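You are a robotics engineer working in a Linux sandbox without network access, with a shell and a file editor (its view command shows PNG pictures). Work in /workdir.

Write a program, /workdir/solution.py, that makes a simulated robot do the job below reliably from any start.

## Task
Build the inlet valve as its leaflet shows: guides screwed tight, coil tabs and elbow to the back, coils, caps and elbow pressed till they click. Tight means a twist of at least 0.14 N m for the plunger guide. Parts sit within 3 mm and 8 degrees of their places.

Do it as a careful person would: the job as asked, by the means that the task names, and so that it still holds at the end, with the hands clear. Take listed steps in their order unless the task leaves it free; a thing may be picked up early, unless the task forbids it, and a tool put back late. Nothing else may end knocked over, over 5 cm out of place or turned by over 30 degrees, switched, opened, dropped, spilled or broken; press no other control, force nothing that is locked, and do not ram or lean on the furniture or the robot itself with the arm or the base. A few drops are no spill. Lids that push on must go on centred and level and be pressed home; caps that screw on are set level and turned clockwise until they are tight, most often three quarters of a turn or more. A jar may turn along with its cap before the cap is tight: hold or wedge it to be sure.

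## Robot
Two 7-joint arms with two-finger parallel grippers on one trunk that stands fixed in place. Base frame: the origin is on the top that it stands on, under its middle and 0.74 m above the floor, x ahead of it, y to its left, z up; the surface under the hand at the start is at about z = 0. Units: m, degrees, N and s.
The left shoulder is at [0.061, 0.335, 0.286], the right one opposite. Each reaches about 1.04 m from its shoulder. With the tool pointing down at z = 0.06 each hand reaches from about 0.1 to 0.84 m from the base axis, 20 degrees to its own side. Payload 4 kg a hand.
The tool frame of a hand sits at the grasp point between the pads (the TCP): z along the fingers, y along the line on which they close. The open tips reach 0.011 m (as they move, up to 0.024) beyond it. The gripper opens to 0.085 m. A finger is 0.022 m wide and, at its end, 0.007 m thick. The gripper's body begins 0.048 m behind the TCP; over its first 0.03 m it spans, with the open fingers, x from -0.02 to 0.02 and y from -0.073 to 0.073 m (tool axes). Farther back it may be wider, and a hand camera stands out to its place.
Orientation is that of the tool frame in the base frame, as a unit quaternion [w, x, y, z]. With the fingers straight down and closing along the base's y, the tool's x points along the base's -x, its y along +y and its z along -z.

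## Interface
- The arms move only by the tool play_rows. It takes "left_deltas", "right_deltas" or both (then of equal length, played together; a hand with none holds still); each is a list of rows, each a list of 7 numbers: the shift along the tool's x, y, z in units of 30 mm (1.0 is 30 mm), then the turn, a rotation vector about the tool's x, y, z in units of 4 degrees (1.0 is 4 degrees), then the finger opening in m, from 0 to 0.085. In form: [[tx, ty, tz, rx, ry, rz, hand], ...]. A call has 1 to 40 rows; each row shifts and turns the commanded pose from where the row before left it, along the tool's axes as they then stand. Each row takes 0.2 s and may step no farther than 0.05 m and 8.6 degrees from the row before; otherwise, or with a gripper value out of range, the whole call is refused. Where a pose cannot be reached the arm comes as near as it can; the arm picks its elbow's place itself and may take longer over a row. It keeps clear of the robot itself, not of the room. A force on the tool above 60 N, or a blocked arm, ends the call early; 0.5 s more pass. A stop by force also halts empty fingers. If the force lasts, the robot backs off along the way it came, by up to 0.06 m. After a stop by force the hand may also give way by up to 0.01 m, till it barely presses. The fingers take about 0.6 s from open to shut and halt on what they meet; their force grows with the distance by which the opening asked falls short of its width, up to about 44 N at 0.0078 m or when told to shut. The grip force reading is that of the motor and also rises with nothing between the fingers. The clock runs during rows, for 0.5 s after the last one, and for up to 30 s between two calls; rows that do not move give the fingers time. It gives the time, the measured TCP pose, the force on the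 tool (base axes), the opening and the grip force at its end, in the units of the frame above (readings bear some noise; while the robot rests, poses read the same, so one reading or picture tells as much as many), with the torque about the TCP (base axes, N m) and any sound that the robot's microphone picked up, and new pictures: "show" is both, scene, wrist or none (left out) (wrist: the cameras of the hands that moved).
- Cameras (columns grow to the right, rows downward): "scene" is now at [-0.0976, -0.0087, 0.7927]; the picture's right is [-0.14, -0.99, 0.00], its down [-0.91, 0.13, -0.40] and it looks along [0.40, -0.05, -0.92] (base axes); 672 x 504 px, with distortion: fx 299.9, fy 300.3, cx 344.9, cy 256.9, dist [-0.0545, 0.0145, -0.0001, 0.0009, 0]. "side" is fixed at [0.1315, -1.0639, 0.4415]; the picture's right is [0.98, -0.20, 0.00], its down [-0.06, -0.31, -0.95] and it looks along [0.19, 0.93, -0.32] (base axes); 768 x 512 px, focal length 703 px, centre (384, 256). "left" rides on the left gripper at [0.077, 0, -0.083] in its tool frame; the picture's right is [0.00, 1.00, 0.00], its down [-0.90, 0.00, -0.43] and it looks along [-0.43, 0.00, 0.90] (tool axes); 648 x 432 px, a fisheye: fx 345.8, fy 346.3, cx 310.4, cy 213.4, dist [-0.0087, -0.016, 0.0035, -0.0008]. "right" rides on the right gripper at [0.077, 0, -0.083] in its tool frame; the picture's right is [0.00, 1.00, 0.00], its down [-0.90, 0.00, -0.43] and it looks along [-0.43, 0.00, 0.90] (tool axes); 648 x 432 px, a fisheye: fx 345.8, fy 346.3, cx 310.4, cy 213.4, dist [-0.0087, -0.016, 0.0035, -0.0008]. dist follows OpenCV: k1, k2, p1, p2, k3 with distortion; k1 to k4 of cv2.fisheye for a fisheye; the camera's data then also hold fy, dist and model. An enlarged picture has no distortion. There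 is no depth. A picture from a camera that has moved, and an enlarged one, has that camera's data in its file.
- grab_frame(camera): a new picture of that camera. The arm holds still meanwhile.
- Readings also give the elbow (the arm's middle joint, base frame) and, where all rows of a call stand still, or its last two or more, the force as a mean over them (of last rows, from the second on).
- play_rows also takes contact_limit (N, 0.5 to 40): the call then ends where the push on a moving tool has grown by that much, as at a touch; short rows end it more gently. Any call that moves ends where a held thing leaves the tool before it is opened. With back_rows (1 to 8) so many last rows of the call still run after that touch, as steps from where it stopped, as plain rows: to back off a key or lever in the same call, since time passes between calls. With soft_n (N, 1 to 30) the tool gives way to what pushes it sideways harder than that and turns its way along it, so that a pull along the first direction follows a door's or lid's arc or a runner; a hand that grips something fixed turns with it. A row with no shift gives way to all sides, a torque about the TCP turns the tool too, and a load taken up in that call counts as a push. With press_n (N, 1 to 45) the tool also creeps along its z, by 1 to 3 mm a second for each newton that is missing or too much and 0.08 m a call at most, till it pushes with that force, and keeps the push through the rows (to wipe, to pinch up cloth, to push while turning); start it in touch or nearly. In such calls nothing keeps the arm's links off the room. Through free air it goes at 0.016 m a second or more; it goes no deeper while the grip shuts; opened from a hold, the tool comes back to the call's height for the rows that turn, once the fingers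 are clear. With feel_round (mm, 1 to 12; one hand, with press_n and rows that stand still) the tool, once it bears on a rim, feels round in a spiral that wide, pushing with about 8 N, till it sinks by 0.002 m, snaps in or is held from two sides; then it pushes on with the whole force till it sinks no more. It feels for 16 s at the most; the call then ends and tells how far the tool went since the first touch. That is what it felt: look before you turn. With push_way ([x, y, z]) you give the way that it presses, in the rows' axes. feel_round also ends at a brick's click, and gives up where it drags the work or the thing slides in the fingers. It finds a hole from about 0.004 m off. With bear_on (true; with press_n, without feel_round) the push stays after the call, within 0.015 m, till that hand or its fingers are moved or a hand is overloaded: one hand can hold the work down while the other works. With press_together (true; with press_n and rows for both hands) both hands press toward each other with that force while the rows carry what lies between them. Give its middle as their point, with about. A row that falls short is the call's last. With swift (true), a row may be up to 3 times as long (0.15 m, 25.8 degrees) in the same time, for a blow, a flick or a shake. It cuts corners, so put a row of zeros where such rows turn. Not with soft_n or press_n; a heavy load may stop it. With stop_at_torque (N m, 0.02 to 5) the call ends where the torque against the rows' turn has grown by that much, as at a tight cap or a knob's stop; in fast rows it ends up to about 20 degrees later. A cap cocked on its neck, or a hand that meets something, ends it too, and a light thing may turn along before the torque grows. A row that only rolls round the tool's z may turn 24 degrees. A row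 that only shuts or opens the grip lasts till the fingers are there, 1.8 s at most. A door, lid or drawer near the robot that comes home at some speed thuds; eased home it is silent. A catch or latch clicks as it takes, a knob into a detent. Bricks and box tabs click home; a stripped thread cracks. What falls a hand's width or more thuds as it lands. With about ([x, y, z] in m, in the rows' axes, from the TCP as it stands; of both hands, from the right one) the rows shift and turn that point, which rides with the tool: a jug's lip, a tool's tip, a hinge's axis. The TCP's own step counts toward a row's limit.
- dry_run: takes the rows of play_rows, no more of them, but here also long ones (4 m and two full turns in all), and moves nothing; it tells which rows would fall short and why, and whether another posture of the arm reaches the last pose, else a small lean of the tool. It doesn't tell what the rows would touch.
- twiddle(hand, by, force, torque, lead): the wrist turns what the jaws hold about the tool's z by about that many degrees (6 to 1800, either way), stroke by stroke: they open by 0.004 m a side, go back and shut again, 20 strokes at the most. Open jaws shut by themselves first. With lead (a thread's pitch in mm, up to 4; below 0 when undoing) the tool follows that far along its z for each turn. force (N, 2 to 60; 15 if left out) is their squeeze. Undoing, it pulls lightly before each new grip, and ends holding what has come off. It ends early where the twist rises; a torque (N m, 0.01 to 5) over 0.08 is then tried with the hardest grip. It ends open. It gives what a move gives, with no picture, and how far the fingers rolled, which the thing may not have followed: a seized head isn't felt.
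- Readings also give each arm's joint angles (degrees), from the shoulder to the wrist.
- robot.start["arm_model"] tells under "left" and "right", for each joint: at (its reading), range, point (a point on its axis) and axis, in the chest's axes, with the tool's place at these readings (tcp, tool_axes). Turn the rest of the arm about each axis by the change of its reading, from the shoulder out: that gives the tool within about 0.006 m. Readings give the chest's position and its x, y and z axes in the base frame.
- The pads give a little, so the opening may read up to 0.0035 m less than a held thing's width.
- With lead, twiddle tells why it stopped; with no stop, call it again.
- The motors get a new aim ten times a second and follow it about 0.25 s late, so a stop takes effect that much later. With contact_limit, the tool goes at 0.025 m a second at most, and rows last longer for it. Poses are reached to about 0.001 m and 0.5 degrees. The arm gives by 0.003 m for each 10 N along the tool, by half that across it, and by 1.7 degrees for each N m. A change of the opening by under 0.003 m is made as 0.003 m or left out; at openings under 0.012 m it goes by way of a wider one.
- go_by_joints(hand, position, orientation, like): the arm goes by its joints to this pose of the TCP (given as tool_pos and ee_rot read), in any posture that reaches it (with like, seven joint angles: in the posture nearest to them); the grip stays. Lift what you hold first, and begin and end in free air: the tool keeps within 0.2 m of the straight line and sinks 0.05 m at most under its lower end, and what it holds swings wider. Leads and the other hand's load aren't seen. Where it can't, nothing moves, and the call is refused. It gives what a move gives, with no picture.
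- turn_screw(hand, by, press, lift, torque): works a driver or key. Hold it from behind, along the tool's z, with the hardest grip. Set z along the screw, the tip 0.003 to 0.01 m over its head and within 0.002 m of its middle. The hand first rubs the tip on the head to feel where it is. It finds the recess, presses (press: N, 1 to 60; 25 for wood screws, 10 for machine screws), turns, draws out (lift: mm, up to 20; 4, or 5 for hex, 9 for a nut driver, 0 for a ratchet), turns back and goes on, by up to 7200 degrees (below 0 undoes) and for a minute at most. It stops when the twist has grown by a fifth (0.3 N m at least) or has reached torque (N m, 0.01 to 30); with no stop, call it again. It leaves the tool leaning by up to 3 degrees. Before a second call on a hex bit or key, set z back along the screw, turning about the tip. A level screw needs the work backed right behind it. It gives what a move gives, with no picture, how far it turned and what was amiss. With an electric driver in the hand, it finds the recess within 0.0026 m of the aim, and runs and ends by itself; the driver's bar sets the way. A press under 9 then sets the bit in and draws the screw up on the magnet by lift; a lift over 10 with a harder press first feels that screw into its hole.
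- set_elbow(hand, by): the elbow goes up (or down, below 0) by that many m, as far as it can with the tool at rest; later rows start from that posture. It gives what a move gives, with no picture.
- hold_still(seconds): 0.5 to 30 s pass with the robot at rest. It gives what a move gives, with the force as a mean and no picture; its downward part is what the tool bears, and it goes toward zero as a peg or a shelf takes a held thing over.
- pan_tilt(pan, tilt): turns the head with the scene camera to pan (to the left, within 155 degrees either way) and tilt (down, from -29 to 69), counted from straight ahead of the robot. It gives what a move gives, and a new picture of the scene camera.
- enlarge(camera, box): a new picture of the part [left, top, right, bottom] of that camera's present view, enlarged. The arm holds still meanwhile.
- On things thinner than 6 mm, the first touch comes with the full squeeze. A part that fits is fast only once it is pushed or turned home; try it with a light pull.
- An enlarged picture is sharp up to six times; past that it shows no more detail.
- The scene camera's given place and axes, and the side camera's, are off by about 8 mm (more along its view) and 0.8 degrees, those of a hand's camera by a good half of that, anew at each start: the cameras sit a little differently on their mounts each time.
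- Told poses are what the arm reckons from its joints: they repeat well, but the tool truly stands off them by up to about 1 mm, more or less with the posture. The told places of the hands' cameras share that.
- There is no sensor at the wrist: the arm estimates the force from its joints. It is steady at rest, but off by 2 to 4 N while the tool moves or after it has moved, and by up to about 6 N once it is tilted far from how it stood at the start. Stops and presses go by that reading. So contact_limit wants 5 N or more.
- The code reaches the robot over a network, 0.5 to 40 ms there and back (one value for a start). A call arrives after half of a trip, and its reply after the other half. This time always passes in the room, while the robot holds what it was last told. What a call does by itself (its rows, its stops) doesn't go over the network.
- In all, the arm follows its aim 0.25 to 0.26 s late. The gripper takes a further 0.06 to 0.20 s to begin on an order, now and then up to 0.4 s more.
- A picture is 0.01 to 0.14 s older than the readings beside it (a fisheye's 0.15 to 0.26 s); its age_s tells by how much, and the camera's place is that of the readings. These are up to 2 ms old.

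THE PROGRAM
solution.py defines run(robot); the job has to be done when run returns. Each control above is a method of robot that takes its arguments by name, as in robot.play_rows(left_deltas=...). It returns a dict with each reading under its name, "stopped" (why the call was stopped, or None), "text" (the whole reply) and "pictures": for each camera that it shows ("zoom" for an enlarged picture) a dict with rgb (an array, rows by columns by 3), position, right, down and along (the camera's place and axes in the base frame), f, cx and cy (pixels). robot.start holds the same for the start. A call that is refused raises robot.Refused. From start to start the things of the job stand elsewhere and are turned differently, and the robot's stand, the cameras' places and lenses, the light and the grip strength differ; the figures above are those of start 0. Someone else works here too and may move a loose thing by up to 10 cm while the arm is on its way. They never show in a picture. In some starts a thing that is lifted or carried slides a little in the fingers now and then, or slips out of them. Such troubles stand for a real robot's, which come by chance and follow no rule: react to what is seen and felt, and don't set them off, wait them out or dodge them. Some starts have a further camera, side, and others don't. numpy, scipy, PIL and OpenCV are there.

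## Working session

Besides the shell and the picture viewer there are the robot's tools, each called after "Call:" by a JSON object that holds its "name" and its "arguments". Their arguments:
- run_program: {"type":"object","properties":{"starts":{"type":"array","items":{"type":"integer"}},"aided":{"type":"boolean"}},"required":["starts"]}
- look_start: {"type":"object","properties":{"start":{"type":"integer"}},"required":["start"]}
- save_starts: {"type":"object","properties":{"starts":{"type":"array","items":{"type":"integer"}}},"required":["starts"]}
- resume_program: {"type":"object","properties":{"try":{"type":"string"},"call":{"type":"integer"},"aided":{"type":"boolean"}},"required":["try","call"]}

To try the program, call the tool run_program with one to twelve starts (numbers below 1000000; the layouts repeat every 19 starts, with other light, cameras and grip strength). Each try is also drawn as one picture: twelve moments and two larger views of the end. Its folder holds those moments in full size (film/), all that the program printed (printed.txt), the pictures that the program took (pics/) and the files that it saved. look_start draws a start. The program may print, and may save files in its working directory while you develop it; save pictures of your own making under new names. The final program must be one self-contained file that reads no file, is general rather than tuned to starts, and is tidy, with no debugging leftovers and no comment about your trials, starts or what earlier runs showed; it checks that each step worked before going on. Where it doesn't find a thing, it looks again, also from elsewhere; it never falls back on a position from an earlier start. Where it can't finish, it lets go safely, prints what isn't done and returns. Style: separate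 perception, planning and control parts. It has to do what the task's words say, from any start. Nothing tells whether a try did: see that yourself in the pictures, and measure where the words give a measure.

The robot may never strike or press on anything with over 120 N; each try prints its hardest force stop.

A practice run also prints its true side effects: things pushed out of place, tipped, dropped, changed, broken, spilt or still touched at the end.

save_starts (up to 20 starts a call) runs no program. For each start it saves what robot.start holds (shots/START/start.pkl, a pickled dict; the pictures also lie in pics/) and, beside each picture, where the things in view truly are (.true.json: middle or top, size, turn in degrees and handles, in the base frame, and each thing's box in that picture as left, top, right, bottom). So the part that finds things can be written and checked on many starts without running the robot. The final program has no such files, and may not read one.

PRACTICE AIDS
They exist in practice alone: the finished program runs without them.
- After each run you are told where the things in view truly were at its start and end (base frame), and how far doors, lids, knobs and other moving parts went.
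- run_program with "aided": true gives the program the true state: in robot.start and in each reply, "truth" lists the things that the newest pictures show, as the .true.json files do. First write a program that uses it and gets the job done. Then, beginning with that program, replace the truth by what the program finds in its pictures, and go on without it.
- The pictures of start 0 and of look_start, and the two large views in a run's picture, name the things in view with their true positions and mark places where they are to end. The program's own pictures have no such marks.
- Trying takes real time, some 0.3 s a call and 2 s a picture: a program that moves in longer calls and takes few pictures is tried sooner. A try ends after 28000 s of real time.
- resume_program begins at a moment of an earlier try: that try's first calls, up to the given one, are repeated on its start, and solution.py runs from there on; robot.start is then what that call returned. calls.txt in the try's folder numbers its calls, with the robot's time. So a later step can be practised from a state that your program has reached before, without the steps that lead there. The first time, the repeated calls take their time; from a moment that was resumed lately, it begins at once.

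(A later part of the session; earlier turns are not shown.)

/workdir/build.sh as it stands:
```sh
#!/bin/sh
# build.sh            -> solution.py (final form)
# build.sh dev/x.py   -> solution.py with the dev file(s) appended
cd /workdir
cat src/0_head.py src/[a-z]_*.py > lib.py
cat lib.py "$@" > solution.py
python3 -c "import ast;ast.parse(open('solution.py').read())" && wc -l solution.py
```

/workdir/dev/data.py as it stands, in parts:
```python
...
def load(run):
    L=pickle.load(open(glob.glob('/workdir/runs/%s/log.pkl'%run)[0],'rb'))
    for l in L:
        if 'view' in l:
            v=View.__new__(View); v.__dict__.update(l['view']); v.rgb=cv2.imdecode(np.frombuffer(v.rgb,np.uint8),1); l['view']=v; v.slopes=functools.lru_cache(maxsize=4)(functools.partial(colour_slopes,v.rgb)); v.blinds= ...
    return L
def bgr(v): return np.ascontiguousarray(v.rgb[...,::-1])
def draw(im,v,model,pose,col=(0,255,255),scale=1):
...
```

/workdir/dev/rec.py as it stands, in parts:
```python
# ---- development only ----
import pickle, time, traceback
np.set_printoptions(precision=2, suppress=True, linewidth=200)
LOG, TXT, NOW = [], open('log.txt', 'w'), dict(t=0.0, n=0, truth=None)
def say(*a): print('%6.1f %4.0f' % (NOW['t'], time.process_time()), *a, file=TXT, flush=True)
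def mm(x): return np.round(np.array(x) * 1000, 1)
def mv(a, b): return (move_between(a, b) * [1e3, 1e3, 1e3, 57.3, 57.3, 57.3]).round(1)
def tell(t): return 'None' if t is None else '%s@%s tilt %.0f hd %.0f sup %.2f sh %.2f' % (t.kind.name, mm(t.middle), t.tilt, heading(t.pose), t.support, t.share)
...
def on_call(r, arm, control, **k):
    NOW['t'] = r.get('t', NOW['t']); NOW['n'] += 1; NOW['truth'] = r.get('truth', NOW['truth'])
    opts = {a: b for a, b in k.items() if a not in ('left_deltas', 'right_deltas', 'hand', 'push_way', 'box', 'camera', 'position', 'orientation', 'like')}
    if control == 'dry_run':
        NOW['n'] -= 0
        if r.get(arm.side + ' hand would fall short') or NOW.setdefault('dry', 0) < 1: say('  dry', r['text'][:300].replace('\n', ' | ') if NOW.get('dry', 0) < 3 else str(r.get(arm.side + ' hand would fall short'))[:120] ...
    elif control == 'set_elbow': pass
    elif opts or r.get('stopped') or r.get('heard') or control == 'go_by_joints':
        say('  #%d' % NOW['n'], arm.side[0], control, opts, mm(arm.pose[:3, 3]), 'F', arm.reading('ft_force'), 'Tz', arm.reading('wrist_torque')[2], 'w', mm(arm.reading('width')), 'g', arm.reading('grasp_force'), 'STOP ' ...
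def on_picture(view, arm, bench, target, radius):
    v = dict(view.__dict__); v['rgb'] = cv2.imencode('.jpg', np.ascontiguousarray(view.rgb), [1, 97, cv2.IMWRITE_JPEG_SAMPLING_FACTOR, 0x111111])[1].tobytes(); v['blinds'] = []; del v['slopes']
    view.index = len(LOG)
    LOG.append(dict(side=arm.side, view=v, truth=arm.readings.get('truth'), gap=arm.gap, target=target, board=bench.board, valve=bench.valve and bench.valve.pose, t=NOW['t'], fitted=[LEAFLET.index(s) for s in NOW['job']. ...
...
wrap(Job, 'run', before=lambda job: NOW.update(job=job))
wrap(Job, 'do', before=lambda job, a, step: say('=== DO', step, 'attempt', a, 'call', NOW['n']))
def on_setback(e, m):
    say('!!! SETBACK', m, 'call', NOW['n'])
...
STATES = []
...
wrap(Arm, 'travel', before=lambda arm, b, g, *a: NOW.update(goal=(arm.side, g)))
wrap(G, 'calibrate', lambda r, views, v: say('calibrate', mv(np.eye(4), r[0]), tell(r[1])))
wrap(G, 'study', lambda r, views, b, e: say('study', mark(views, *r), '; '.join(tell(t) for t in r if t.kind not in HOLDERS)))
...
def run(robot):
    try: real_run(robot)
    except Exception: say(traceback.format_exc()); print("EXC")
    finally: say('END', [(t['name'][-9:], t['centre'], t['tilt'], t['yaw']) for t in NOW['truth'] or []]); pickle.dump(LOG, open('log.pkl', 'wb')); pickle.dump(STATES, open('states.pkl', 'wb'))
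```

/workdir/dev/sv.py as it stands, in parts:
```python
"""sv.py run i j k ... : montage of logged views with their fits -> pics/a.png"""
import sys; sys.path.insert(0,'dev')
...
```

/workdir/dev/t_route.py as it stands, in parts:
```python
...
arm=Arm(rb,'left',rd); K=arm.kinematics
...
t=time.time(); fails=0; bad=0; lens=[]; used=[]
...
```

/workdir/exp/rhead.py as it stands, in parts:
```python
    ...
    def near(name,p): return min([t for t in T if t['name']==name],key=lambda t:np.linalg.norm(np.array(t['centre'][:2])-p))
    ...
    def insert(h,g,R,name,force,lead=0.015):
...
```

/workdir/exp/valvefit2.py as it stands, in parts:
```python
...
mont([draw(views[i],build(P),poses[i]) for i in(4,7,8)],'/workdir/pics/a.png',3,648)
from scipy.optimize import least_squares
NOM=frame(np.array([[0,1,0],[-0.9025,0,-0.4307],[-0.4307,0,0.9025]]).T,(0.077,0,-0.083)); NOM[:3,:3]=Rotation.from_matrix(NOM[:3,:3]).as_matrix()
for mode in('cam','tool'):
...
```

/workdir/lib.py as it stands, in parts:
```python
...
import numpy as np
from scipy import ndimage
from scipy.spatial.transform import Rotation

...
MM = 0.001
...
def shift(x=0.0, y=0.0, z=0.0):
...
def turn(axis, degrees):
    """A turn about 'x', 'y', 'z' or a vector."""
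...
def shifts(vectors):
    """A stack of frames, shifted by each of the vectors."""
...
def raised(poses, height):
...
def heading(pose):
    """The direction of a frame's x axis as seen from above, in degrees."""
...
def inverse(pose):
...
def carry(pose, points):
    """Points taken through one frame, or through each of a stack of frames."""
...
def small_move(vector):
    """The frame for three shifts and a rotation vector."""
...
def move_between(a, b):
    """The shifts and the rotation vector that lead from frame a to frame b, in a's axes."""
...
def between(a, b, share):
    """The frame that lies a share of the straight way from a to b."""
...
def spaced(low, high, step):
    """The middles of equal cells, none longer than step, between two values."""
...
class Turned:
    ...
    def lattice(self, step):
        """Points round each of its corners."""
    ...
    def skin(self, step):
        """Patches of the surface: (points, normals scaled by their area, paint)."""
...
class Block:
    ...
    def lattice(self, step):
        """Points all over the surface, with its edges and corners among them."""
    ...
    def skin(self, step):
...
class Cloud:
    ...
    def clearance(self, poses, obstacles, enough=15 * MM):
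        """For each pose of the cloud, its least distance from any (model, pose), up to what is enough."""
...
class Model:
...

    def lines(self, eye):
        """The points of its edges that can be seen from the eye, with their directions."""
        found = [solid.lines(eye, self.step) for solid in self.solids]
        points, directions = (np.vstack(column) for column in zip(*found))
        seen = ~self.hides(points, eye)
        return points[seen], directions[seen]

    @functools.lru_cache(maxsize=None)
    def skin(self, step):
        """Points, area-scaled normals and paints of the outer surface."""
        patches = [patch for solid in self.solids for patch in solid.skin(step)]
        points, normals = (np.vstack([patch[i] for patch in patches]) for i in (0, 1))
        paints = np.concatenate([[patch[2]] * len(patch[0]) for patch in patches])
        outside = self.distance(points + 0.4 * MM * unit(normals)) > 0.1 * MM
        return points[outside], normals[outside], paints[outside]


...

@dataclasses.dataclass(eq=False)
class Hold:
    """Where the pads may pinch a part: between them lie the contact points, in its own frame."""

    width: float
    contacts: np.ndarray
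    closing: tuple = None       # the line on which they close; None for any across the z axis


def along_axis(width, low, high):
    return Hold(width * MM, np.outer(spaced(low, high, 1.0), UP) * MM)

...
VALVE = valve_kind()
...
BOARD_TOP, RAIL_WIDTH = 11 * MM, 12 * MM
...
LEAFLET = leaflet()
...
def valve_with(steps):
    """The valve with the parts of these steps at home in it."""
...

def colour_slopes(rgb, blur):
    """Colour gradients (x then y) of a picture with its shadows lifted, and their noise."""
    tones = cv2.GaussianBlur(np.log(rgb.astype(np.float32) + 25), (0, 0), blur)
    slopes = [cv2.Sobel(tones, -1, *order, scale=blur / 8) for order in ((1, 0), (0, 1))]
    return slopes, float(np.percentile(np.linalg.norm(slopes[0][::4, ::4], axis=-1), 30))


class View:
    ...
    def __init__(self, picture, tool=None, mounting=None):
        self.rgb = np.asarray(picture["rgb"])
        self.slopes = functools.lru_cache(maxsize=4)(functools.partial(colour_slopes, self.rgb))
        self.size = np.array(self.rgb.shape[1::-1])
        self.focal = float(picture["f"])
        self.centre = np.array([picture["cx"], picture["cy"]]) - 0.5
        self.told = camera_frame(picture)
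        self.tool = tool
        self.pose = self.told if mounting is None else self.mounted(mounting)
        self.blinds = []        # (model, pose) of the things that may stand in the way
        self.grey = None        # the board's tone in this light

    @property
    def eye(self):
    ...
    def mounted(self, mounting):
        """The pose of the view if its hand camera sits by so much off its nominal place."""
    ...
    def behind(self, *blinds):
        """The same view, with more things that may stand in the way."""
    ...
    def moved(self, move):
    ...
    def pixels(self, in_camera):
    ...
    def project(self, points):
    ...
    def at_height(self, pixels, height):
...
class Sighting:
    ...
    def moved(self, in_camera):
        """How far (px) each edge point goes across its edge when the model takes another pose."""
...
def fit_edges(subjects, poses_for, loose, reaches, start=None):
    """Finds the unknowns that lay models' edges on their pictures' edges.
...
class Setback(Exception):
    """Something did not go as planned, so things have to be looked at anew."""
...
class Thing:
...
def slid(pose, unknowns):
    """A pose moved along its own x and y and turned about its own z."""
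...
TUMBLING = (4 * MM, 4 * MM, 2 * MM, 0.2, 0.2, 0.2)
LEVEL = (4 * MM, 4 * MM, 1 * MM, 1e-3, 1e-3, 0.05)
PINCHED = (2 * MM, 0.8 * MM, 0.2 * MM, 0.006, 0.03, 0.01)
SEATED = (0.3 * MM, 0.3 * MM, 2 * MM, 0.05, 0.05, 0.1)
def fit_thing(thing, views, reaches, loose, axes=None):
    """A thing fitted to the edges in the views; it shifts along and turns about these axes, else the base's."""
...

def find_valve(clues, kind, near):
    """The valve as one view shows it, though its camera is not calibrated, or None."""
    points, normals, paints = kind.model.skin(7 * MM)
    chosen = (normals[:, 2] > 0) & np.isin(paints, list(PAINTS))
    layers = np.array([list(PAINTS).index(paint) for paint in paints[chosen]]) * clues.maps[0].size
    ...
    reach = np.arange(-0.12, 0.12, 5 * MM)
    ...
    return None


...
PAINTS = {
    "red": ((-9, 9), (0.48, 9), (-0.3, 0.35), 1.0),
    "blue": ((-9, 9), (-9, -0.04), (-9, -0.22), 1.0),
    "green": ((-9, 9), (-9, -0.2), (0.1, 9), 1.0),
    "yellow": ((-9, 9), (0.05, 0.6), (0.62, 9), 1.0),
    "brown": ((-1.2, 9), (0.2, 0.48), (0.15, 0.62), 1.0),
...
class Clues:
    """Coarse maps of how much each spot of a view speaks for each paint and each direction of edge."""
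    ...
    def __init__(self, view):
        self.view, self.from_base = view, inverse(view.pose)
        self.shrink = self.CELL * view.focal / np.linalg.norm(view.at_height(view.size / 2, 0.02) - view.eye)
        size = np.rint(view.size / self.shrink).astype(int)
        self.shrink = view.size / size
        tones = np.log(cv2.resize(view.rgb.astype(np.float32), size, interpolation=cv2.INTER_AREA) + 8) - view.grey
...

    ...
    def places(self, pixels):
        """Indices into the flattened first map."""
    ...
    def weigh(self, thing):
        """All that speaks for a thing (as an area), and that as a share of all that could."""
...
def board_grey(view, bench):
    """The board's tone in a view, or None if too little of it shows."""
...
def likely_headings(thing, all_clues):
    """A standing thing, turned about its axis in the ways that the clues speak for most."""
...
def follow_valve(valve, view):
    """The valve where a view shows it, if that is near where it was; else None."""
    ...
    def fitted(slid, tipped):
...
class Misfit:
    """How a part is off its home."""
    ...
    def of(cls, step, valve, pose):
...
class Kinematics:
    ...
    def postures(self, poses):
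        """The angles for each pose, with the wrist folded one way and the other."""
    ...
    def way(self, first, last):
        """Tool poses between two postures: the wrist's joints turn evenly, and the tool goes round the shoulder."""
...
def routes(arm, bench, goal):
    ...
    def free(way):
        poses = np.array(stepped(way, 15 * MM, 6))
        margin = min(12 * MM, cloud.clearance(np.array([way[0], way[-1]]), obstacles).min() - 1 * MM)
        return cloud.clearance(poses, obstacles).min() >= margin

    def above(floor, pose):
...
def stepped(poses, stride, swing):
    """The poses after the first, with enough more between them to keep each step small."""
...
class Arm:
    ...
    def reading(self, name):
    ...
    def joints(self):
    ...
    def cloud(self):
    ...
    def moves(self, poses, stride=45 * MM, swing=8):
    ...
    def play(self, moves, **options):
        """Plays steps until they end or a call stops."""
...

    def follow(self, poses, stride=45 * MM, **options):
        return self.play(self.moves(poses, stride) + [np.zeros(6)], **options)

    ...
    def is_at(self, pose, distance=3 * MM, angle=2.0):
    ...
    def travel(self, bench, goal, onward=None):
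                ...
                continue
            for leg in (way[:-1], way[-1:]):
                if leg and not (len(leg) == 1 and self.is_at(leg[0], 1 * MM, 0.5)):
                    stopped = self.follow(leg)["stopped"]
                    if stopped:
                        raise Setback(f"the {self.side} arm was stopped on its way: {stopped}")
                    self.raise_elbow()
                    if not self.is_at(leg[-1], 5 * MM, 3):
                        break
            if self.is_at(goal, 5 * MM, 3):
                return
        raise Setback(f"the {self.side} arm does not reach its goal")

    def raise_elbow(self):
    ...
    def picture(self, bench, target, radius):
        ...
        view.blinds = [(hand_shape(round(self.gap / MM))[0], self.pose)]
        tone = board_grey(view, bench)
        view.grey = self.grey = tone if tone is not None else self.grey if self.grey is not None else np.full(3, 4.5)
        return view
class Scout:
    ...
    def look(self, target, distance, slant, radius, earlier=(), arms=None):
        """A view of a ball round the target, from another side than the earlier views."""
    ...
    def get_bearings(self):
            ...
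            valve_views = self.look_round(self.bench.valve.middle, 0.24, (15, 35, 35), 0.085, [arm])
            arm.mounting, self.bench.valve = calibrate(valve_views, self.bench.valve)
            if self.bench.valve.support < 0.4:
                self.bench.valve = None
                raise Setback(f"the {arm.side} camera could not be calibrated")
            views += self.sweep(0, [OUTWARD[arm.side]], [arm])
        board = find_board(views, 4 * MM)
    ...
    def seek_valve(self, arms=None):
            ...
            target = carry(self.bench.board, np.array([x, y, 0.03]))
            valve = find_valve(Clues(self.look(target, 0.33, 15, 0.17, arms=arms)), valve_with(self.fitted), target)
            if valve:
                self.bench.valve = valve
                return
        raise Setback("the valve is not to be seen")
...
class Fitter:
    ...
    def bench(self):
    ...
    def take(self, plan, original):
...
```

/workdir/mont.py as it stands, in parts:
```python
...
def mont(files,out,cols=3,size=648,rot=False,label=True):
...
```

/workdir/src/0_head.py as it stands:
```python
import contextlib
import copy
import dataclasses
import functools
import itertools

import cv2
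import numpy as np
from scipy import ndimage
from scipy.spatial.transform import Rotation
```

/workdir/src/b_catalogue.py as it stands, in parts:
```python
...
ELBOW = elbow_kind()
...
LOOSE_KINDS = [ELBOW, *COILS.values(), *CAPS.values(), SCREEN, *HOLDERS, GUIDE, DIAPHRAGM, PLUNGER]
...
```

View /workdir/runs/023_start41/film.png

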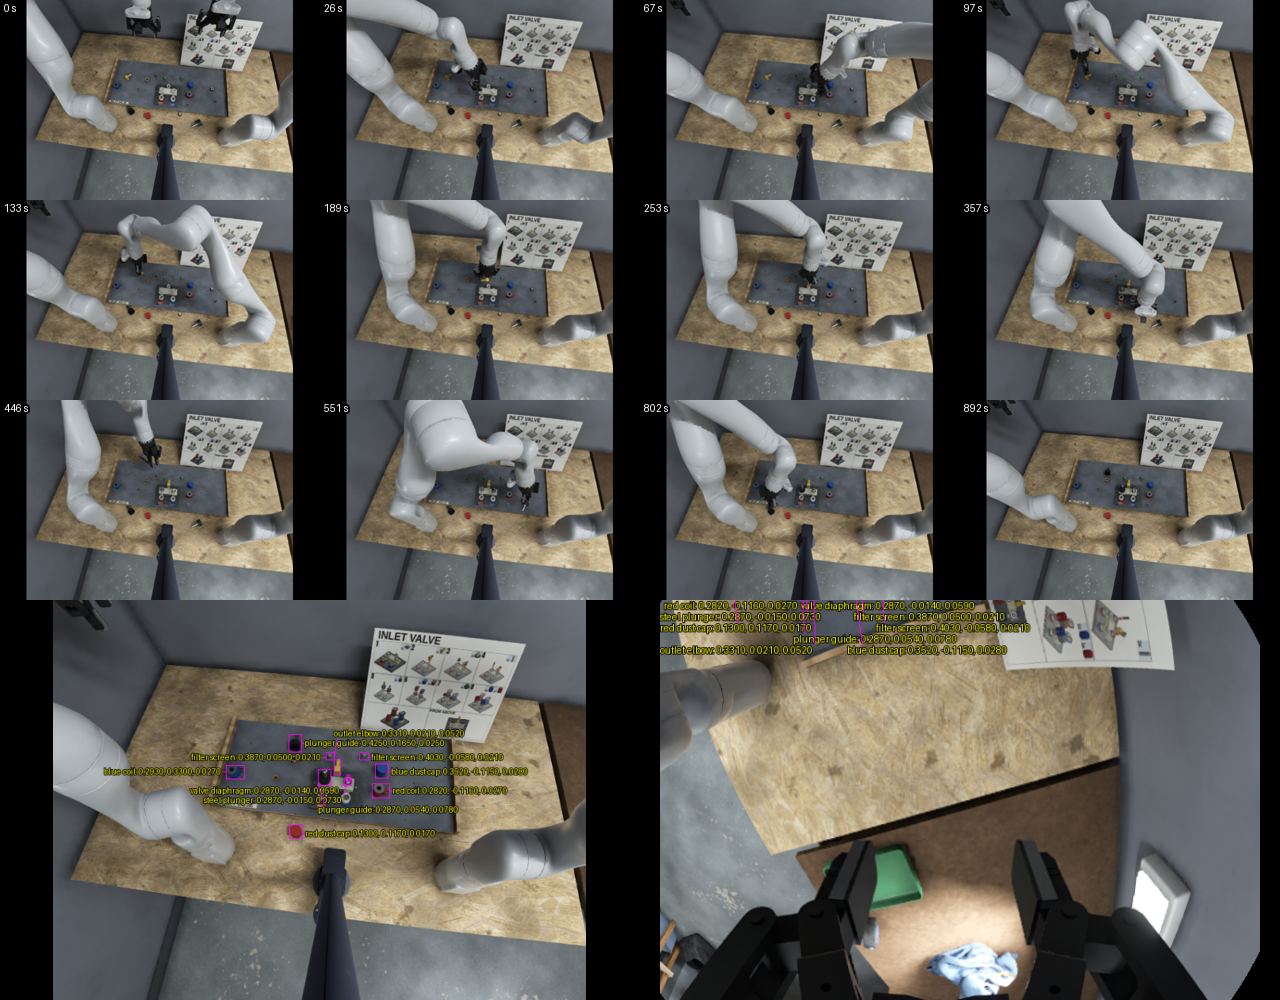

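```bash
cd /workdir && python3 - <<'E'
def sub(p,a,b,n=1):
    s=open(p).read(); assert s.count(a)>=1,(p,a); open(p,'w').write(s.replace(a,b))
sub('src/0_head.py','from scipy import ndimage\n','from scipy.optimize import least_squares\n')
sub('src/c_views.py','''def colour_slopes(rgb, blur):
    """Colour gradients (x then y) of a picture with its shadows lifted, and their noise."""
    tones = cv2.GaussianBlur(np.log(rgb.astype(np.float32) + 25), (0, 0), blur)
    slopes = [cv2.Sobel(tones, -1, *order, scale=blur / 8) for order in ((1, 0), (0, 1))]
    return slopes, float(np.percentile(np.linalg.norm(slopes[0][::4, ::4], axis=-1), 30))
''','''@dataclasses.dataclass(eq=False)
class Raster:
    rgb: np.ndarray

    @functools.lru_cache(maxsize=6)
    def slopes(self, blur):
        """Its colour gradients (x then y) with the shadows lifted, and their noise."""
        tones = cv2.GaussianBlur(np.log(self.rgb.astype(np.float32) + 25), (0, 0), blur)
        slopes = [cv2.Sobel(tones, -1, *order, scale=blur / 8) for order in ((1, 0), (0, 1))]
        return slopes, float(np.percentile(np.linalg.norm(slopes[0][::4, ::4], axis=-1), 30))
''')
sub('src/c_views.py','functools.lru_cache(maxsize=4)(functools.partial(colour_slopes, self.rgb))','Raster(self.rgb).slopes')
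sub('src/c_views.py','''        self.grey = None        # the board's tone in this light
''','''        self.grey = None        # the board's tone in this light
        self.distance = None    # to what it is aimed at
''')
sub('src/d_spotting.py','''        self.shrink = self.CELL * view.focal / np.linalg.norm(view.at_height(view.size / 2, 0.02) - view.eye)
        size = np.rint(view.size / self.shrink).astype(int)
''','''        size = np.rint(view.size / max(self.CELL * view.focal / view.distance, 1.0)).astype(int)
''')
sub('src/d_spotting.py','@functools.lru_cache(maxsize=None)\ndef aspect','@functools.lru_cache(maxsize=1200)\ndef aspect')
sub('src/f_plans.py','@functools.lru_cache(maxsize=None)\ndef pinches','@functools.lru_cache(maxsize=400)\ndef pinches')
sub('src/g_control.py','''        tone = board_grey(view, bench)
''','''        view.distance, tone = np.linalg.norm(sight), board_grey(view, bench)
''')
sub('dev/data.py','v.slopes=functools.lru_cache(maxsize=4)(functools.partial(colour_slopes,v.rgb))',"v.slopes=Raster(v.rgb).slopes; v.distance=np.linalg.norm(v.eye-l['target']) if 'target' in l else .3")
s=open('src/d_finding.py').read(); i=s.index('def find_valve')
s=s[:i]+'''def find_valve(view, kind, near, reach):
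    """The valve as one view shows it within reach of a place, though its camera is not calibrated; or None."""
    clues, (points, normals, paints) = Clues(view), kind.model.skin(7 * MM)
    chosen = (normals[:, 2] > 0) & np.isin(paints, list(PAINTS))
    layers = np.array([list(PAINTS).index(paint) for paint in paints[chosen]]) * clues.maps[0].size
    worth = normals[chosen, 2] * np.where(paints[chosen] == "white", 0.2, 1.0)
    offsets = spaced(-reach, reach, 5 * MM)
    poses = shifts([(near[0] + x, near[1] + y, BOARD_TOP) for x in offsets for y in offsets])
    poses = np.vstack([poses @ turn("z", yaw) for yaw in range(-24, 25, 6)])
    shown = np.maximum(clues.maps, 0)
    scores = np.concatenate([shown.take(layers + clues.places(view.project(carry(some, points[chosen]))),
                                        mode="clip") @ worth for some in np.array_split(poses, 60)])
    for _ in range(4):
        best = poses[scores.argmax()]
        found = fit_thing(Thing(kind, best), [view], (9, 6, 4, 4, 2.5, 1.5), ASTRAY)
        if found.support > 0.4 and found.tilt < 5:
            return found
        scores[np.linalg.norm(poses[:, :3, 3] - best[:3, 3], axis=1) < 8 * MM] = -np.inf
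    return None


def on_board(valve):
    return dataclasses.replace(valve, pose=shift(*valve.pose[:2, 3], BOARD_TOP) @ turn("z", heading(valve.pose)))


def calibrate(views, valve):
    """How a hand camera sits on its mount, from several views of the valve; and the valve. None if they disagree."""
    seen = [find_valve(view, VALVE, valve.pose[:3, 3], 45 * MM) for view in views]
    if not all(seen):
        return None
    marks, loose = VALVE.model.floor.lattice(1.0), np.array([10 * MM, 10 * MM, 0.05, 4 * MM, 4 * MM, 8 * MM, *[0.01] * 3])

    def poses_for(u):
        return [inverse(view.mounted(small_move(u[3:]))) @ slid(valve.pose, u) for view in views]

    def errors(u):
        return np.concatenate([(view.pixels(carry(pose, marks)) - view.project(carry(found.pose, marks))).ravel() / 6
                               for view, pose, found in zip(views, poses_for(u), seen)] + [u / loose])

    start = least_squares(errors, np.zeros(len(loose)), x_scale=loose).x
    unknowns, support = fit_edges([(view, VALVE.model) for view in views], poses_for, loose,
                                  np.array([4, 2.5, 1.5, 1.5, 1, 1]) * MM, start)
    if support.min() < 0.35:
        return None
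    return small_move(unknowns[3:]), Thing(VALVE, slid(valve.pose, unknowns), support.min())
'''
s=s.replace("LEVEL = (","ASTRAY = (10 * MM, 10 * MM, 10 * MM, 0.03, 0.03, 0.1)\nLEVEL = (")
open('src/d_finding.py','w').write(s)
sub('src/h_scouting.py','''            arm.mounting, self.bench.valve = calibrate(valve_views, self.bench.valve)
            if self.bench.valve.support < 0.4:
                self.bench.valve = None
                raise Setback(f"the {arm.side} camera could not be calibrated")
''','''            calibration = calibrate(valve_views, self.bench.valve)
            if calibration is None:
                raise Setback(f"the {arm.side} camera could not be calibrated")
            arm.mounting, self.bench.valve = calibration
''')
sub('src/h_scouting.py','''            valve = find_valve(Clues(self.look(target, 0.33, 15, 0.17, arms=arms)), valve_with(self.fitted), target)
            if valve:
                self.bench.valve = valve
''','''            valve = find_valve(self.look(target, 0.33, 15, 0.17, arms=arms), valve_with(self.fitted), target, 0.12)
            if valve:
                self.bench.valve = on_board(valve)
''')
E
grep -n ndimage src/*; sh build.sh dev/rec.py; cat > /tmp/t7.py <<'E'
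import sys,resource; sys.path.insert(0,'/workdir/dev')
from data import *
import lib
old=lib.find_valve
def fv(*a):
    r=old(*a); print('  ',r and (round(r.support,2),(r.pose[:3,3]*1e3).round().tolist(),round(r.tilt,1)),end=''); return r
lib.find_valve=fv
for run in ('023_start39','023_start49','023_start41','022_start0'):
    L=load(run); idx=[0,4,8,12] if run[-2:] in ('39','49') else [0,7]
    for i in idx:
        t0=time.time(); l=L[i+1]
        r=calibrate([L[j]['view'] for j in (i+1,i+2,i+3)],Thing(VALVE,l['valve']))
        print('\n',run,i,r and ((move_between(np.eye(4),r[0])*[1e3,1e3,1e3,57,57,57]).round(1),(r[1].pose[:3,3]*1e3).round(1),round(r[1].support,2)),'%.1fs'%(time.time()-t0))
    del L
print(resource.getrusage(0).ru_maxrss/1e3)
E
python3 /tmp/t7.py | sed 's/np.float64//g; s/array//g'
```

```text
2450 solution.py
   ((0.68), [264.0, -37.0, 14.0], (0.5))   ((0.6), [265.0, -22.0, 12.0], (0.3))   ((0.66), [279.0, -24.0, 12.0], (0.6))
 023_start39 0 (([-8.3,  1.8,  4.3, -0.3,  0.1, -0.5]), ([270.7, -29.8,  11. ]), (0.51)) 1.7s
   ((0.68), [283.0, -26.0, 10.0], (0.6))   ((0.63), [264.0, -19.0, 8.0], (0.6))   ((0.63), [258.0, -34.0, 8.0], (0.2))
 023_start39 4 (([-6.4,  1.4,  4. , -0.4, -0.7,  0.8]), ([270.8, -30.3,  11. ]), (0.51)) 1.7s
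   ((0.64), [275.0, -38.0, 11.0], (0.4))   ((0.62), [262.0, -32.0, 10.0], (0.5))   ((0.62), [266.0, -23.0, 10.0], (0.4))
 023_start39 8 (([-6.1,  2.1,  4. , -0.3, -0.4,  0. ]), ([270.4, -30.4,  11. ]), (0.4)) 1.7s
   ((0.66), [269.0, -39.0, 12.0], (0.2))   ((0.63), [262.0, -26.0, 10.0], (0.3))   ((0.6), [273.0, -21.0, 10.0], (0.0))
 023_start39 12 (([-7.3,  1.7,  4.2, -0.3, -0.4,  0.3]), ([270.7, -30.1,  11. ]), (0.55)) 1.7s
   ((0.66), [275.0, 60.0, 14.0], (1.0))   ((0.64), [261.0, 69.0, 11.0], (0.4))   ((0.67), [272.0, 80.0, 10.0], (0.6))
 023_start49 0 (([-1.9,  6.9,  6.8, -0.1,  0.5, -0.1]), ([271.6,  69.6,  11. ]), (0.51)) 1.7s
   ((0.7), [275.0, 78.0, 11.0], (0.5))   ((0.63), [264.0, 70.0, 8.0], (0.5))   ((0.64), [269.0, 62.0, 8.0], (0.2))
 023_start49 4 (([-0.3,  6. ,  6.6, -0.3, -0. ,  0.6]), ([271.9,  69.4,  11. ]), (0.56)) 1.7s
   ((0.68), [282.0, 72.0, 11.0], (0.2))   ((0.63), [272.0, 60.0, 8.0], (0.3))   ((0.63), [262.0, 67.0, 8.0], (0.4))
 023_start49 8 (([-1.7,  5.5,  6.5, -0.4,  0.4,  0.1]), ([271.8,  69.6,  11. ]), (0.58)) 1.8s
   ((0.64), [278.0, 63.0, 11.0], (0.4))   ((0.59), [264.0, 66.0, 9.0], (0.3))   ((0.66), [272.0, 78.0, 8.0], (0.2))
 023_start49 12 (([-1.9,  6.5,  6.4, -0.2,  0.5, -0.1]), ([271.5,  69.7,  11. ]), (0.5)) 1.8s
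   ((0.67), [269.0, 18.0, 16.0], (0.4))   ((0.61), [269.0, 22.0, 16.0], (0.3))   ((0.67), [273.0, 22.0, 15.0], (0.1))
 023_start41 0 (([-3.4, -1.1,  4.5,  0.1,  0.2,  0. ]), ([270.9,  19.7,  11. ]), (0.58)) 1.8s
   ((0.66), [270.0, 17.0, 8.0], (0.4))   ((0.57), [274.0, 18.0, 9.0], (0.5))   ((0.59), [273.0, 21.0, 9.0], (0.2))
 023_start41 7 (([ 2.6,  1.4, -3.1,  0.3, -0.5,  0.7]), ([271.1,  18.6,  11. ]), (0.41)) 1.6s
   ((0.66), [272.0, -84.0, 13.0], (0.6))   ((0.6), [265.0, -81.0, 12.0], (0.6))   ((0.69), [271.0, -75.0, 11.0], (0.3))
 022_start0 0 (([-0.9,  5.1,  4.4,  0.4,  0.4, -0.3]), ([270.8, -79.9,  11. ]), (0.55)) 1.6s
   ((0.7), [268.0, -80.0, 7.0], (0.4))   ((0.6), [272.0, -81.0, 8.0], (0.2))   ((0.59), [272.0, -77.0, 8.0], (0.3))
 022_start0 7 (([ 2. ,  1. , -3.9,  0. , -0. ,  0. ]), ([270.2, -79.4,  11. ]), (0.47)) 1.6s
485.976
```

```bash
cd /workdir && cat > dev/ed.py <<'E'
def sub(p,a,b):
    import glob
    p=glob.glob('/workdir/src/%s*'%p)[0] if '/' not in p else '/workdir/'+p
    s=open(p).read(); assert s.count(a)==1,(p,s.count(a),a); open(p,'w').write(s.replace(a,b))
E
python3 - <<'E'
import sys; sys.path.insert(0,'dev')
from ed import sub
sub('f_planning','''        margin = min(12 * MM, cloud.clearance(np.array([way[0], way[-1]]), obstacles).min() - 1 * MM)
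        return cloud.clearance(poses, obstacles).min() >= margin
''','''        bends = arm.kinematics.postures(poses)[:, 0, 3]
        margin = min(12 * MM, cloud.clearance(np.array([way[0], way[-1]]), obstacles).min() - 1 * MM)
        return bends.max() < max(139, bends[0], bends[-1]) + 1.5 and cloud.clearance(poses, obstacles).min() >= margin
''')
sub('g_control','''            for leg in (way[:-1], way[-1:]):
                if leg and not (len(leg) == 1 and self.is_at(leg[0], 1 * MM, 0.5)):
                    stopped = self.follow(leg)["stopped"]
                    if stopped:
                        raise Setback(f"the {self.side} arm was stopped on its way: {stopped}")
                    self.raise_elbow()
                    if not self.is_at(leg[-1], 5 * MM, 3):
                        break
            if self.is_at(goal, 5 * MM, 3):
                return
        raise Setback(f"the {self.side} arm does not reach its goal")
''','''            poses = np.array(stepped([self.pose, *way], 45 * MM, 8))
            if all(map(self.advance, np.array_split(poses, 1 + len(poses) // 9))):
                return
        raise Setback(f"the {self.side} arm does not reach its goal")

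    def advance(self, poses):
        """Goes through a few poses, then lifts the elbow, which tends to swing out; tells whether it got there."""
        stopped = self.follow(poses, 49 * MM, 8.5)["stopped"]
        if stopped:
            raise Setback(f"the {self.side} arm was stopped on its way: {stopped}")
        self.raise_elbow()
        return self.is_at(poses[-1], 5 * MM, 3)
''')
sub('g_control','''    def follow(self, poses, stride=45 * MM, **options):
        return self.play(self.moves(poses, stride) + [np.zeros(6)], **options)''','''    def follow(self, poses, stride=45 * MM, swing=8):
        return self.play(self.moves(poses, stride, swing) + [np.zeros(6)])''')
sub('dev/rec.py','''    if control == 'dry_run':
''','''    if control == 'play_rows' and len(k[arm.side + '_deltas']) > 2:
        ELB.append((arm.side, NOW.get('J' + arm.side), np.array(k[arm.side + '_deltas'], np.float32), arm.joints, arm.reading('elbow')))
        top = arm.kinematics.shoulder[2] + arm.kinematics.upper * np.cos(np.radians(arm.kinematics.postures(arm.pose)[0, 1]))
        if top - arm.reading('elbow')[2] > .06: say('  ELBOW', arm.side, mm(arm.reading('elbow')), 'top', mm(top), arm.joints)
    NOW['J' + arm.side] = arm.joints
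    if control == 'dry_run':
''')
sub('dev/rec.py',"LOG, TXT, NOW = [],","ELB = []\nLOG, TXT, NOW = [],")
sub('dev/rec.py',"pickle.dump(STATES, open('states.pkl', 'wb'))","pickle.dump(STATES, open('states.pkl', 'wb')); pickle.dump(ELB, open('elb.pkl', 'wb'))")
sub('dev/rec.py',"'call', NOW['n']))\ndef on_setback","'call', NOW['n'], 'MB', resource.getrusage(0).ru_maxrss // 1000))\ndef on_setback")
sub('dev/rec.py',"import pickle, time, traceback","import pickle, time, traceback, resource")
sub('dev/rec.py',"lambda r, views, v: say('calibrate', mv(np.eye(4), r[0]), tell(r[1])))","lambda r, views, v: say('calibrate', r and mv(np.eye(4), r[0]), r and tell(r[1])))")
sub('dev/rec.py',"""        if r.get(arm.side + ' hand would fall short') or NOW.setdefault('dry', 0) < 1: say('  dry', r['text'][:300].replace('\\n', ' | ') if NOW.get('dry', 0) < 3 else str(r.get(arm.side + ' hand would fall short'))[:120], 'J', arm.joints); NOW['dry'] = NOW.get('dry', 0) + 1""","""        if r.get(arm.side + ' hand would fall short'): say('  dry', str(r.get(arm.side + ' hand would fall short')).split('(row')[-1][:28], 'J', arm.joints.round())""")
sub('dev/rec.py',"[1, 97, cv2","[1, 95, cv2")
E
sh build.sh dev/rec.py; cat dev/t_route.py; grep -n "contact_limit\|follow(" src/* | cut -c1-150
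```

```text
2458 solution.py
import sys; sys.path.insert(0,'dev')
from data import *
class R: pass
rb=R(); rb.start=pickle.load(open('shots/0/start.pkl','rb')); rd=dict(rb.start)
arm=Arm(rb,'left',rd); K=arm.kinematics
bench=Bench(shift(.341,0)); bench.valve=Thing(valve_with(tuple(LEAFLET[:7])),shift(.271,0,.011))
rng=np.random.default_rng(0); P=[]
while len(P)<300:
    p=shift(rng.uniform(.1,.47),rng.uniform(-.3,.4),rng.uniform(.06,.12))@turn('z',rng.uniform(0,360))@turn('y',rng.uniform(0,70))@turn('z',rng.choice([0,180]))@TOOL_DOWN
    if K.strain(p)<1.5 and arm.cloud.clearance(p[None],bench.obstacles('left'))[0]>.003: P.append(p)
import lib
t=time.time(); fails=0; bad=0; lens=[]; used=[]
orig=lib.crossings
def cr(*a):
    for i,w in enumerate(orig(*a)): cr.i=i; yield w
lib.crossings=cr
for a,b in zip(P,P[1:]):
    rd['left_tool_pos']=a[:3,3]; rd['left_ee_rot']=np.roll(Rotation.from_matrix(a[:3,:3]).as_quat(),1); q=K.postures(a); rd['left_joint angles']=q[K.awkwardness(q).argmin()]*K.signs
    for n,w in enumerate(routes(arm,bench,b)):
        if np.isfinite(K.strain(np.array(w))).all(): lens.append(len(arm.moves(w))); used.append((n,cr.i)); break
    else: fails+=1
from collections import Counter
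print(fails,np.percentile(lens,(50,90,100)),Counter(used).most_common(),(time.time()-t)/300)
src/g_control.py:69:    def follow(self, poses, stride=45 * MM, swing=8):
src/g_control.py:78:    def can_follow(self, poses):
src/g_control.py:89:                        if len(way) == 1 or self.can_follow(way + onward)), None)
src/g_control.py:100:        stopped = self.follow(poses, 49 * MM, 8.5)["stopped"]
src/g_control.py:136:            stopped = self.follow([goal])["stopped"]
src/g_control.py:145:        self.play(self.moves([near, *stepped([near, goal], 1.5 * MM, 2)], 5 * MM, 2), contact_limit=7)
src/g_control.py:149:        return self.follow([raised(self.pose, height)], 15 * MM)
src/i_handling.py:152:                arm.follow([raised(arm.pose, (45 - force) * ARM_GIVE)], MM)
```

```bash
cd /workdir && python3 dev/t_route.py; cat > /tmp/t8.py <<'E'
import sys; sys.path.insert(0,'/workdir/dev')
from data import *
import lib,re
def raw(step,valve,others,views):
    views=[v.behind((valve_with(others).model,valve.pose)) for v in views]
    cl,seat=[Clues(v) for v in views],valve.pose@step.home
    starts=[s for h in np.arange(0,step.proud+3*MM,3.5*MM) for s in likely_headings(Thing(step.kind,raised(seat,h)),cl)]
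    p=max((fit_thing(s,views,(2.5,1.5,1),SEATED) for s in starts),key=lambda t:t.support)
    each=[fit_thing(p,[v],(1,),np.array(SEATED)/10).support for v in views]
    m=Misfit.of(step,valve,p.pose)
    return '%s sup %s sh %s h %.1f'%(step.kind.name[:9],np.round(each,2),np.round([c.weigh(p)[1] for c in cl],2),m.height*1e3)
for run in sys.argv[1:]:
  L=load(run)
  for a,b in re.findall(r'seated v\[(\d+), (\d+)\]',open('/workdir/runs/%s/log.txt'%run).read()):
    l=L[int(a)]; fitted=tuple(LEAFLET[i] for i in l['fitted']); valve=Thing(valve_with(fitted),l['valve'])
    views=[L[int(i)]['view'] for i in (a,b)]; found=[follow_valve(valve,v) for v in views]
    if not all(found) or not fitted: continue
    valve.pose=pose=between(found[0].pose,found[1].pose,.5); views=[v.moved(pose@inverse(f.pose)) for v,f in zip(views,found)]
    step=fitted[-1]; out='%s + '%a+raw(step,valve,fitted[:-1],views)
    nxt=[s for s in LEAFLET if s.where==step.where and s not in fitted][:1]+[s for s in LEAFLET if s.kind is step.kind and s not in fitted][:1]
    print(out,*['  - '+raw(s,valve,fitted,views) for s in nxt])
E
python3 /tmp/t8.py 023_start41 022_start0
```

```text
4 [26.  43.6 66. ] [((0, 0), 155), ((0, 2), 41), ((0, 3), 37), ((0, 1), 30), ((0, 4), 16), ((0, 6), 4), ((0, 5), 4), ((0, 8), 3), ((1, 2), 2), ((0, 7), 1), ((1, 5), 1), ((1, 3), 1)] 0.051003022988637285
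24 + elbow sup [0.67 0.55] sh [0.62 0.48] h 6.0
27 + elbow sup [0.61 0.66] sh [0.55 0.55] h -0.4
34 + diaphragm sup [0.68 0.59] sh [0.37 0.37] h 0.7   - plunger sup [0.12 0.09] sh [0.06 0.04] h 4.2   - diaphragm sup [0.2  0.18] sh [0.03 0.02] h 2.1
41 + diaphragm sup [0.54 0.63] sh [0.42 0.39] h 0.4   - plunger sup [0.15 0.23] sh [0.08 0.02] h 6.0
48 + plunger sup [0.38 0.32] sh [0.15 0.2 ] h 0.1   - guide sup [0.16 0.16] sh [-0.16 -0.19] h -0.7   - plunger sup [0.18 0.16] sh [0.06 0.11] h -0.2
55 + plunger sup [0.66 0.63] sh [0.23 0.17] h 0.2   - guide sup [0.13 0.15] sh [-0.22 -0.18] h 0.0
57 + plunger sup [0.45 0.49] sh [0.36 0.2 ] h 0.0   - guide sup [0.17 0.14] sh [-0.19 -0.21] h 3.7
59 + plunger sup [0.4 0.6] sh [0.22 0.22] h 0.6   - guide sup [0.17 0.16] sh [-0.21 -0.21] h -0.3
76 + guide sup [0.55 0.58] sh [0.48 0.48] h 0.8   - red coil sup [0.11 0.09] sh [-0.28 -0.32] h 3.3   - guide sup [0.15 0.15] sh [-0.22 -0.19] h 3.2
80 + guide sup [0.5  0.56] sh [0.52 0.23] h 0.5   - red coil sup [0.13 0.18] sh [-0.27 -0.24] h -2.5   - guide sup [0.15 0.13] sh [-0.15 -0.23] h -0.4
39 + elbow sup [0.64 0.72] sh [0.59 0.57] h -0.4
47 + diaphragm sup [0.64 0.62] sh [0.4  0.39] h 0.4   - plunger sup [0.12 0.12] sh [0.08 0.06] h 4.1   - diaphragm sup [0.18 0.21] sh [0.06 0.02] h 1.9
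54 + diaphragm sup [0.64 0.64] sh [0.44 0.38] h 0.4   - plunger sup [0.1  0.07] sh [0.02 0.08] h 3.8
63 + diaphragm sup [0.71 0.62] sh [0.29 0.34] h 0.2   - plunger sup [0.28 0.1 ] sh [0.07 0.08] h 3.6
71 + plunger sup [0.65 0.55] sh [0.29 0.22] h 0.3   - guide sup [0.16 0.14] sh [-0.2  -0.22] h 0.1   - plunger sup [0.07 0.13] sh [0.05 0.07] h 3.9
89 + plunger sup [0.45 0.66] sh [0.15 0.36] h 0.1   - guide sup [0.12 0.21] sh [-0.26 -0.11] h -1.3   - plunger sup [0.1  0.09] sh [ 0.11 -0.04] h 3.6
104 + plunger sup [0.66 0.65] sh [0.28 0.31] h 0.3   - guide sup [0.16 0.15] sh [-0.23 -0.17] h -0.6
117 + guide sup [0.58 0.59] sh [0.26 0.45] h 0.6   - red coil sup [0.2  0.23] sh [-0.15 -0.19] h -2.9   - guide sup [0.1  0.19] sh [-0.26 -0.16] h -0.1
121 + guide sup [0.54 0.64] sh [0.43 0.27] h 0.7   - red coil sup [0.22 0.26] sh [-0.18 -0.11] h -2.8   - guide sup [0.16 0.1 ] sh [-0.14 -0.26] h -1.2
138 + guide sup [0.58 0.62] sh [0.24 0.43] h 0.5   - blue coil sup [0.22 0.2 ] sh [-0.17 -0.14] h -3.1
142 + guide sup [0.59 0.61] sh [0.25 0.44] h 0.5   - blue coil sup [0.22 0.22] sh [-0.18 -0.15] h -2.8
146 + guide sup [0.6  0.59] sh [0.24 0.52] h 0.6   - blue coil sup [0.18 0.18] sh [-0.21 -0.19] h -2.6
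153 + guide sup [0.57 0.64] sh [0.52 0.26] h 0.7   - blue coil sup [0.18 0.25] sh [-0.23 -0.18] h -2.8
157 + guide sup [0.6  0.58] sh [0.24 0.51] h 0.6   - blue coil sup [0.16 0.19] sh [-0.18 -0.23] h -2.0
161 + guide sup [0.59 0.6 ] sh [0.26 0.44] h 0.5   - blue coil sup [0.22 0.21] sh [-0.17 -0.14] h -2.8
173 + red coil sup [0.67 0.72] sh [0.45 0.46] h 0.5
181 + blue coil sup [0.69 0.69] sh [0.46 0.4 ] h 0.1
188 + screen sup [0.59 0.68] sh [0.38 0.41] h 1.1   - red cap sup [0.22 0.18] sh [-0.41 -0.46] h -0.4   - screen sup [0.14 0.15] sh [-0.17 -0.24] h 5.4
195 + screen sup [0.65 0.61] sh [0.41 0.39] h 0.2   - blue cap sup [0.22 0.24] sh [-0.48 -0.47] h -0.8
203 + red cap sup [0.77 0.75] sh [0.61 0.64] h 0.3
211 + blue cap sup [0.74 0.73] sh [0.56 0.61] h 0.4
```

```bash
cd /workdir && cat > dev/zv.py <<'E'
"""zv.py run i j ... : crops round each view's last fit -> pics/a.png (raw above, drawn below with -b)"""
import sys; sys.path.insert(0,'dev')
from data import *
ims=[]; raws=[]; cache={}
for a in sys.argv[1:]:
    if '_' in a: L=load(a)
    elif a.isdigit():
        l=L[int(a)]; v=l['view']
        if l['fits']: k,p=l['fits'][-1]; t=Thing(LOOSE_KINDS[k],p); c,r=t.middle,t.radius*1.5
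        else: t=None; c,r=l['target'],.035
        s=190/(r*v.focal/np.linalg.norm(v.eye-c)); im=cv2.resize(bgr(v),None,fx=s,fy=s,interpolation=cv2.INTER_CUBIC); crop=lambda: cv2.getRectSubPix(im,(380,380),tuple(s*v.project(c)))
        raws.append(crop())
        if t: draw(im,v,t.kind.model,p,scale=s)
        ims.append(crop()); cv2.putText(ims[-1],a,(4,24),0,.9,(0,255,0),2)
mont(raws+ims if '-b' in sys.argv else ims,'pics/a.png',min(len(ims),5),380 if len(ims)<11 else 300)
E
python3 dev/zv.py 023_start41 46 48 49 55 53 -b
```

```text
(no output)
```

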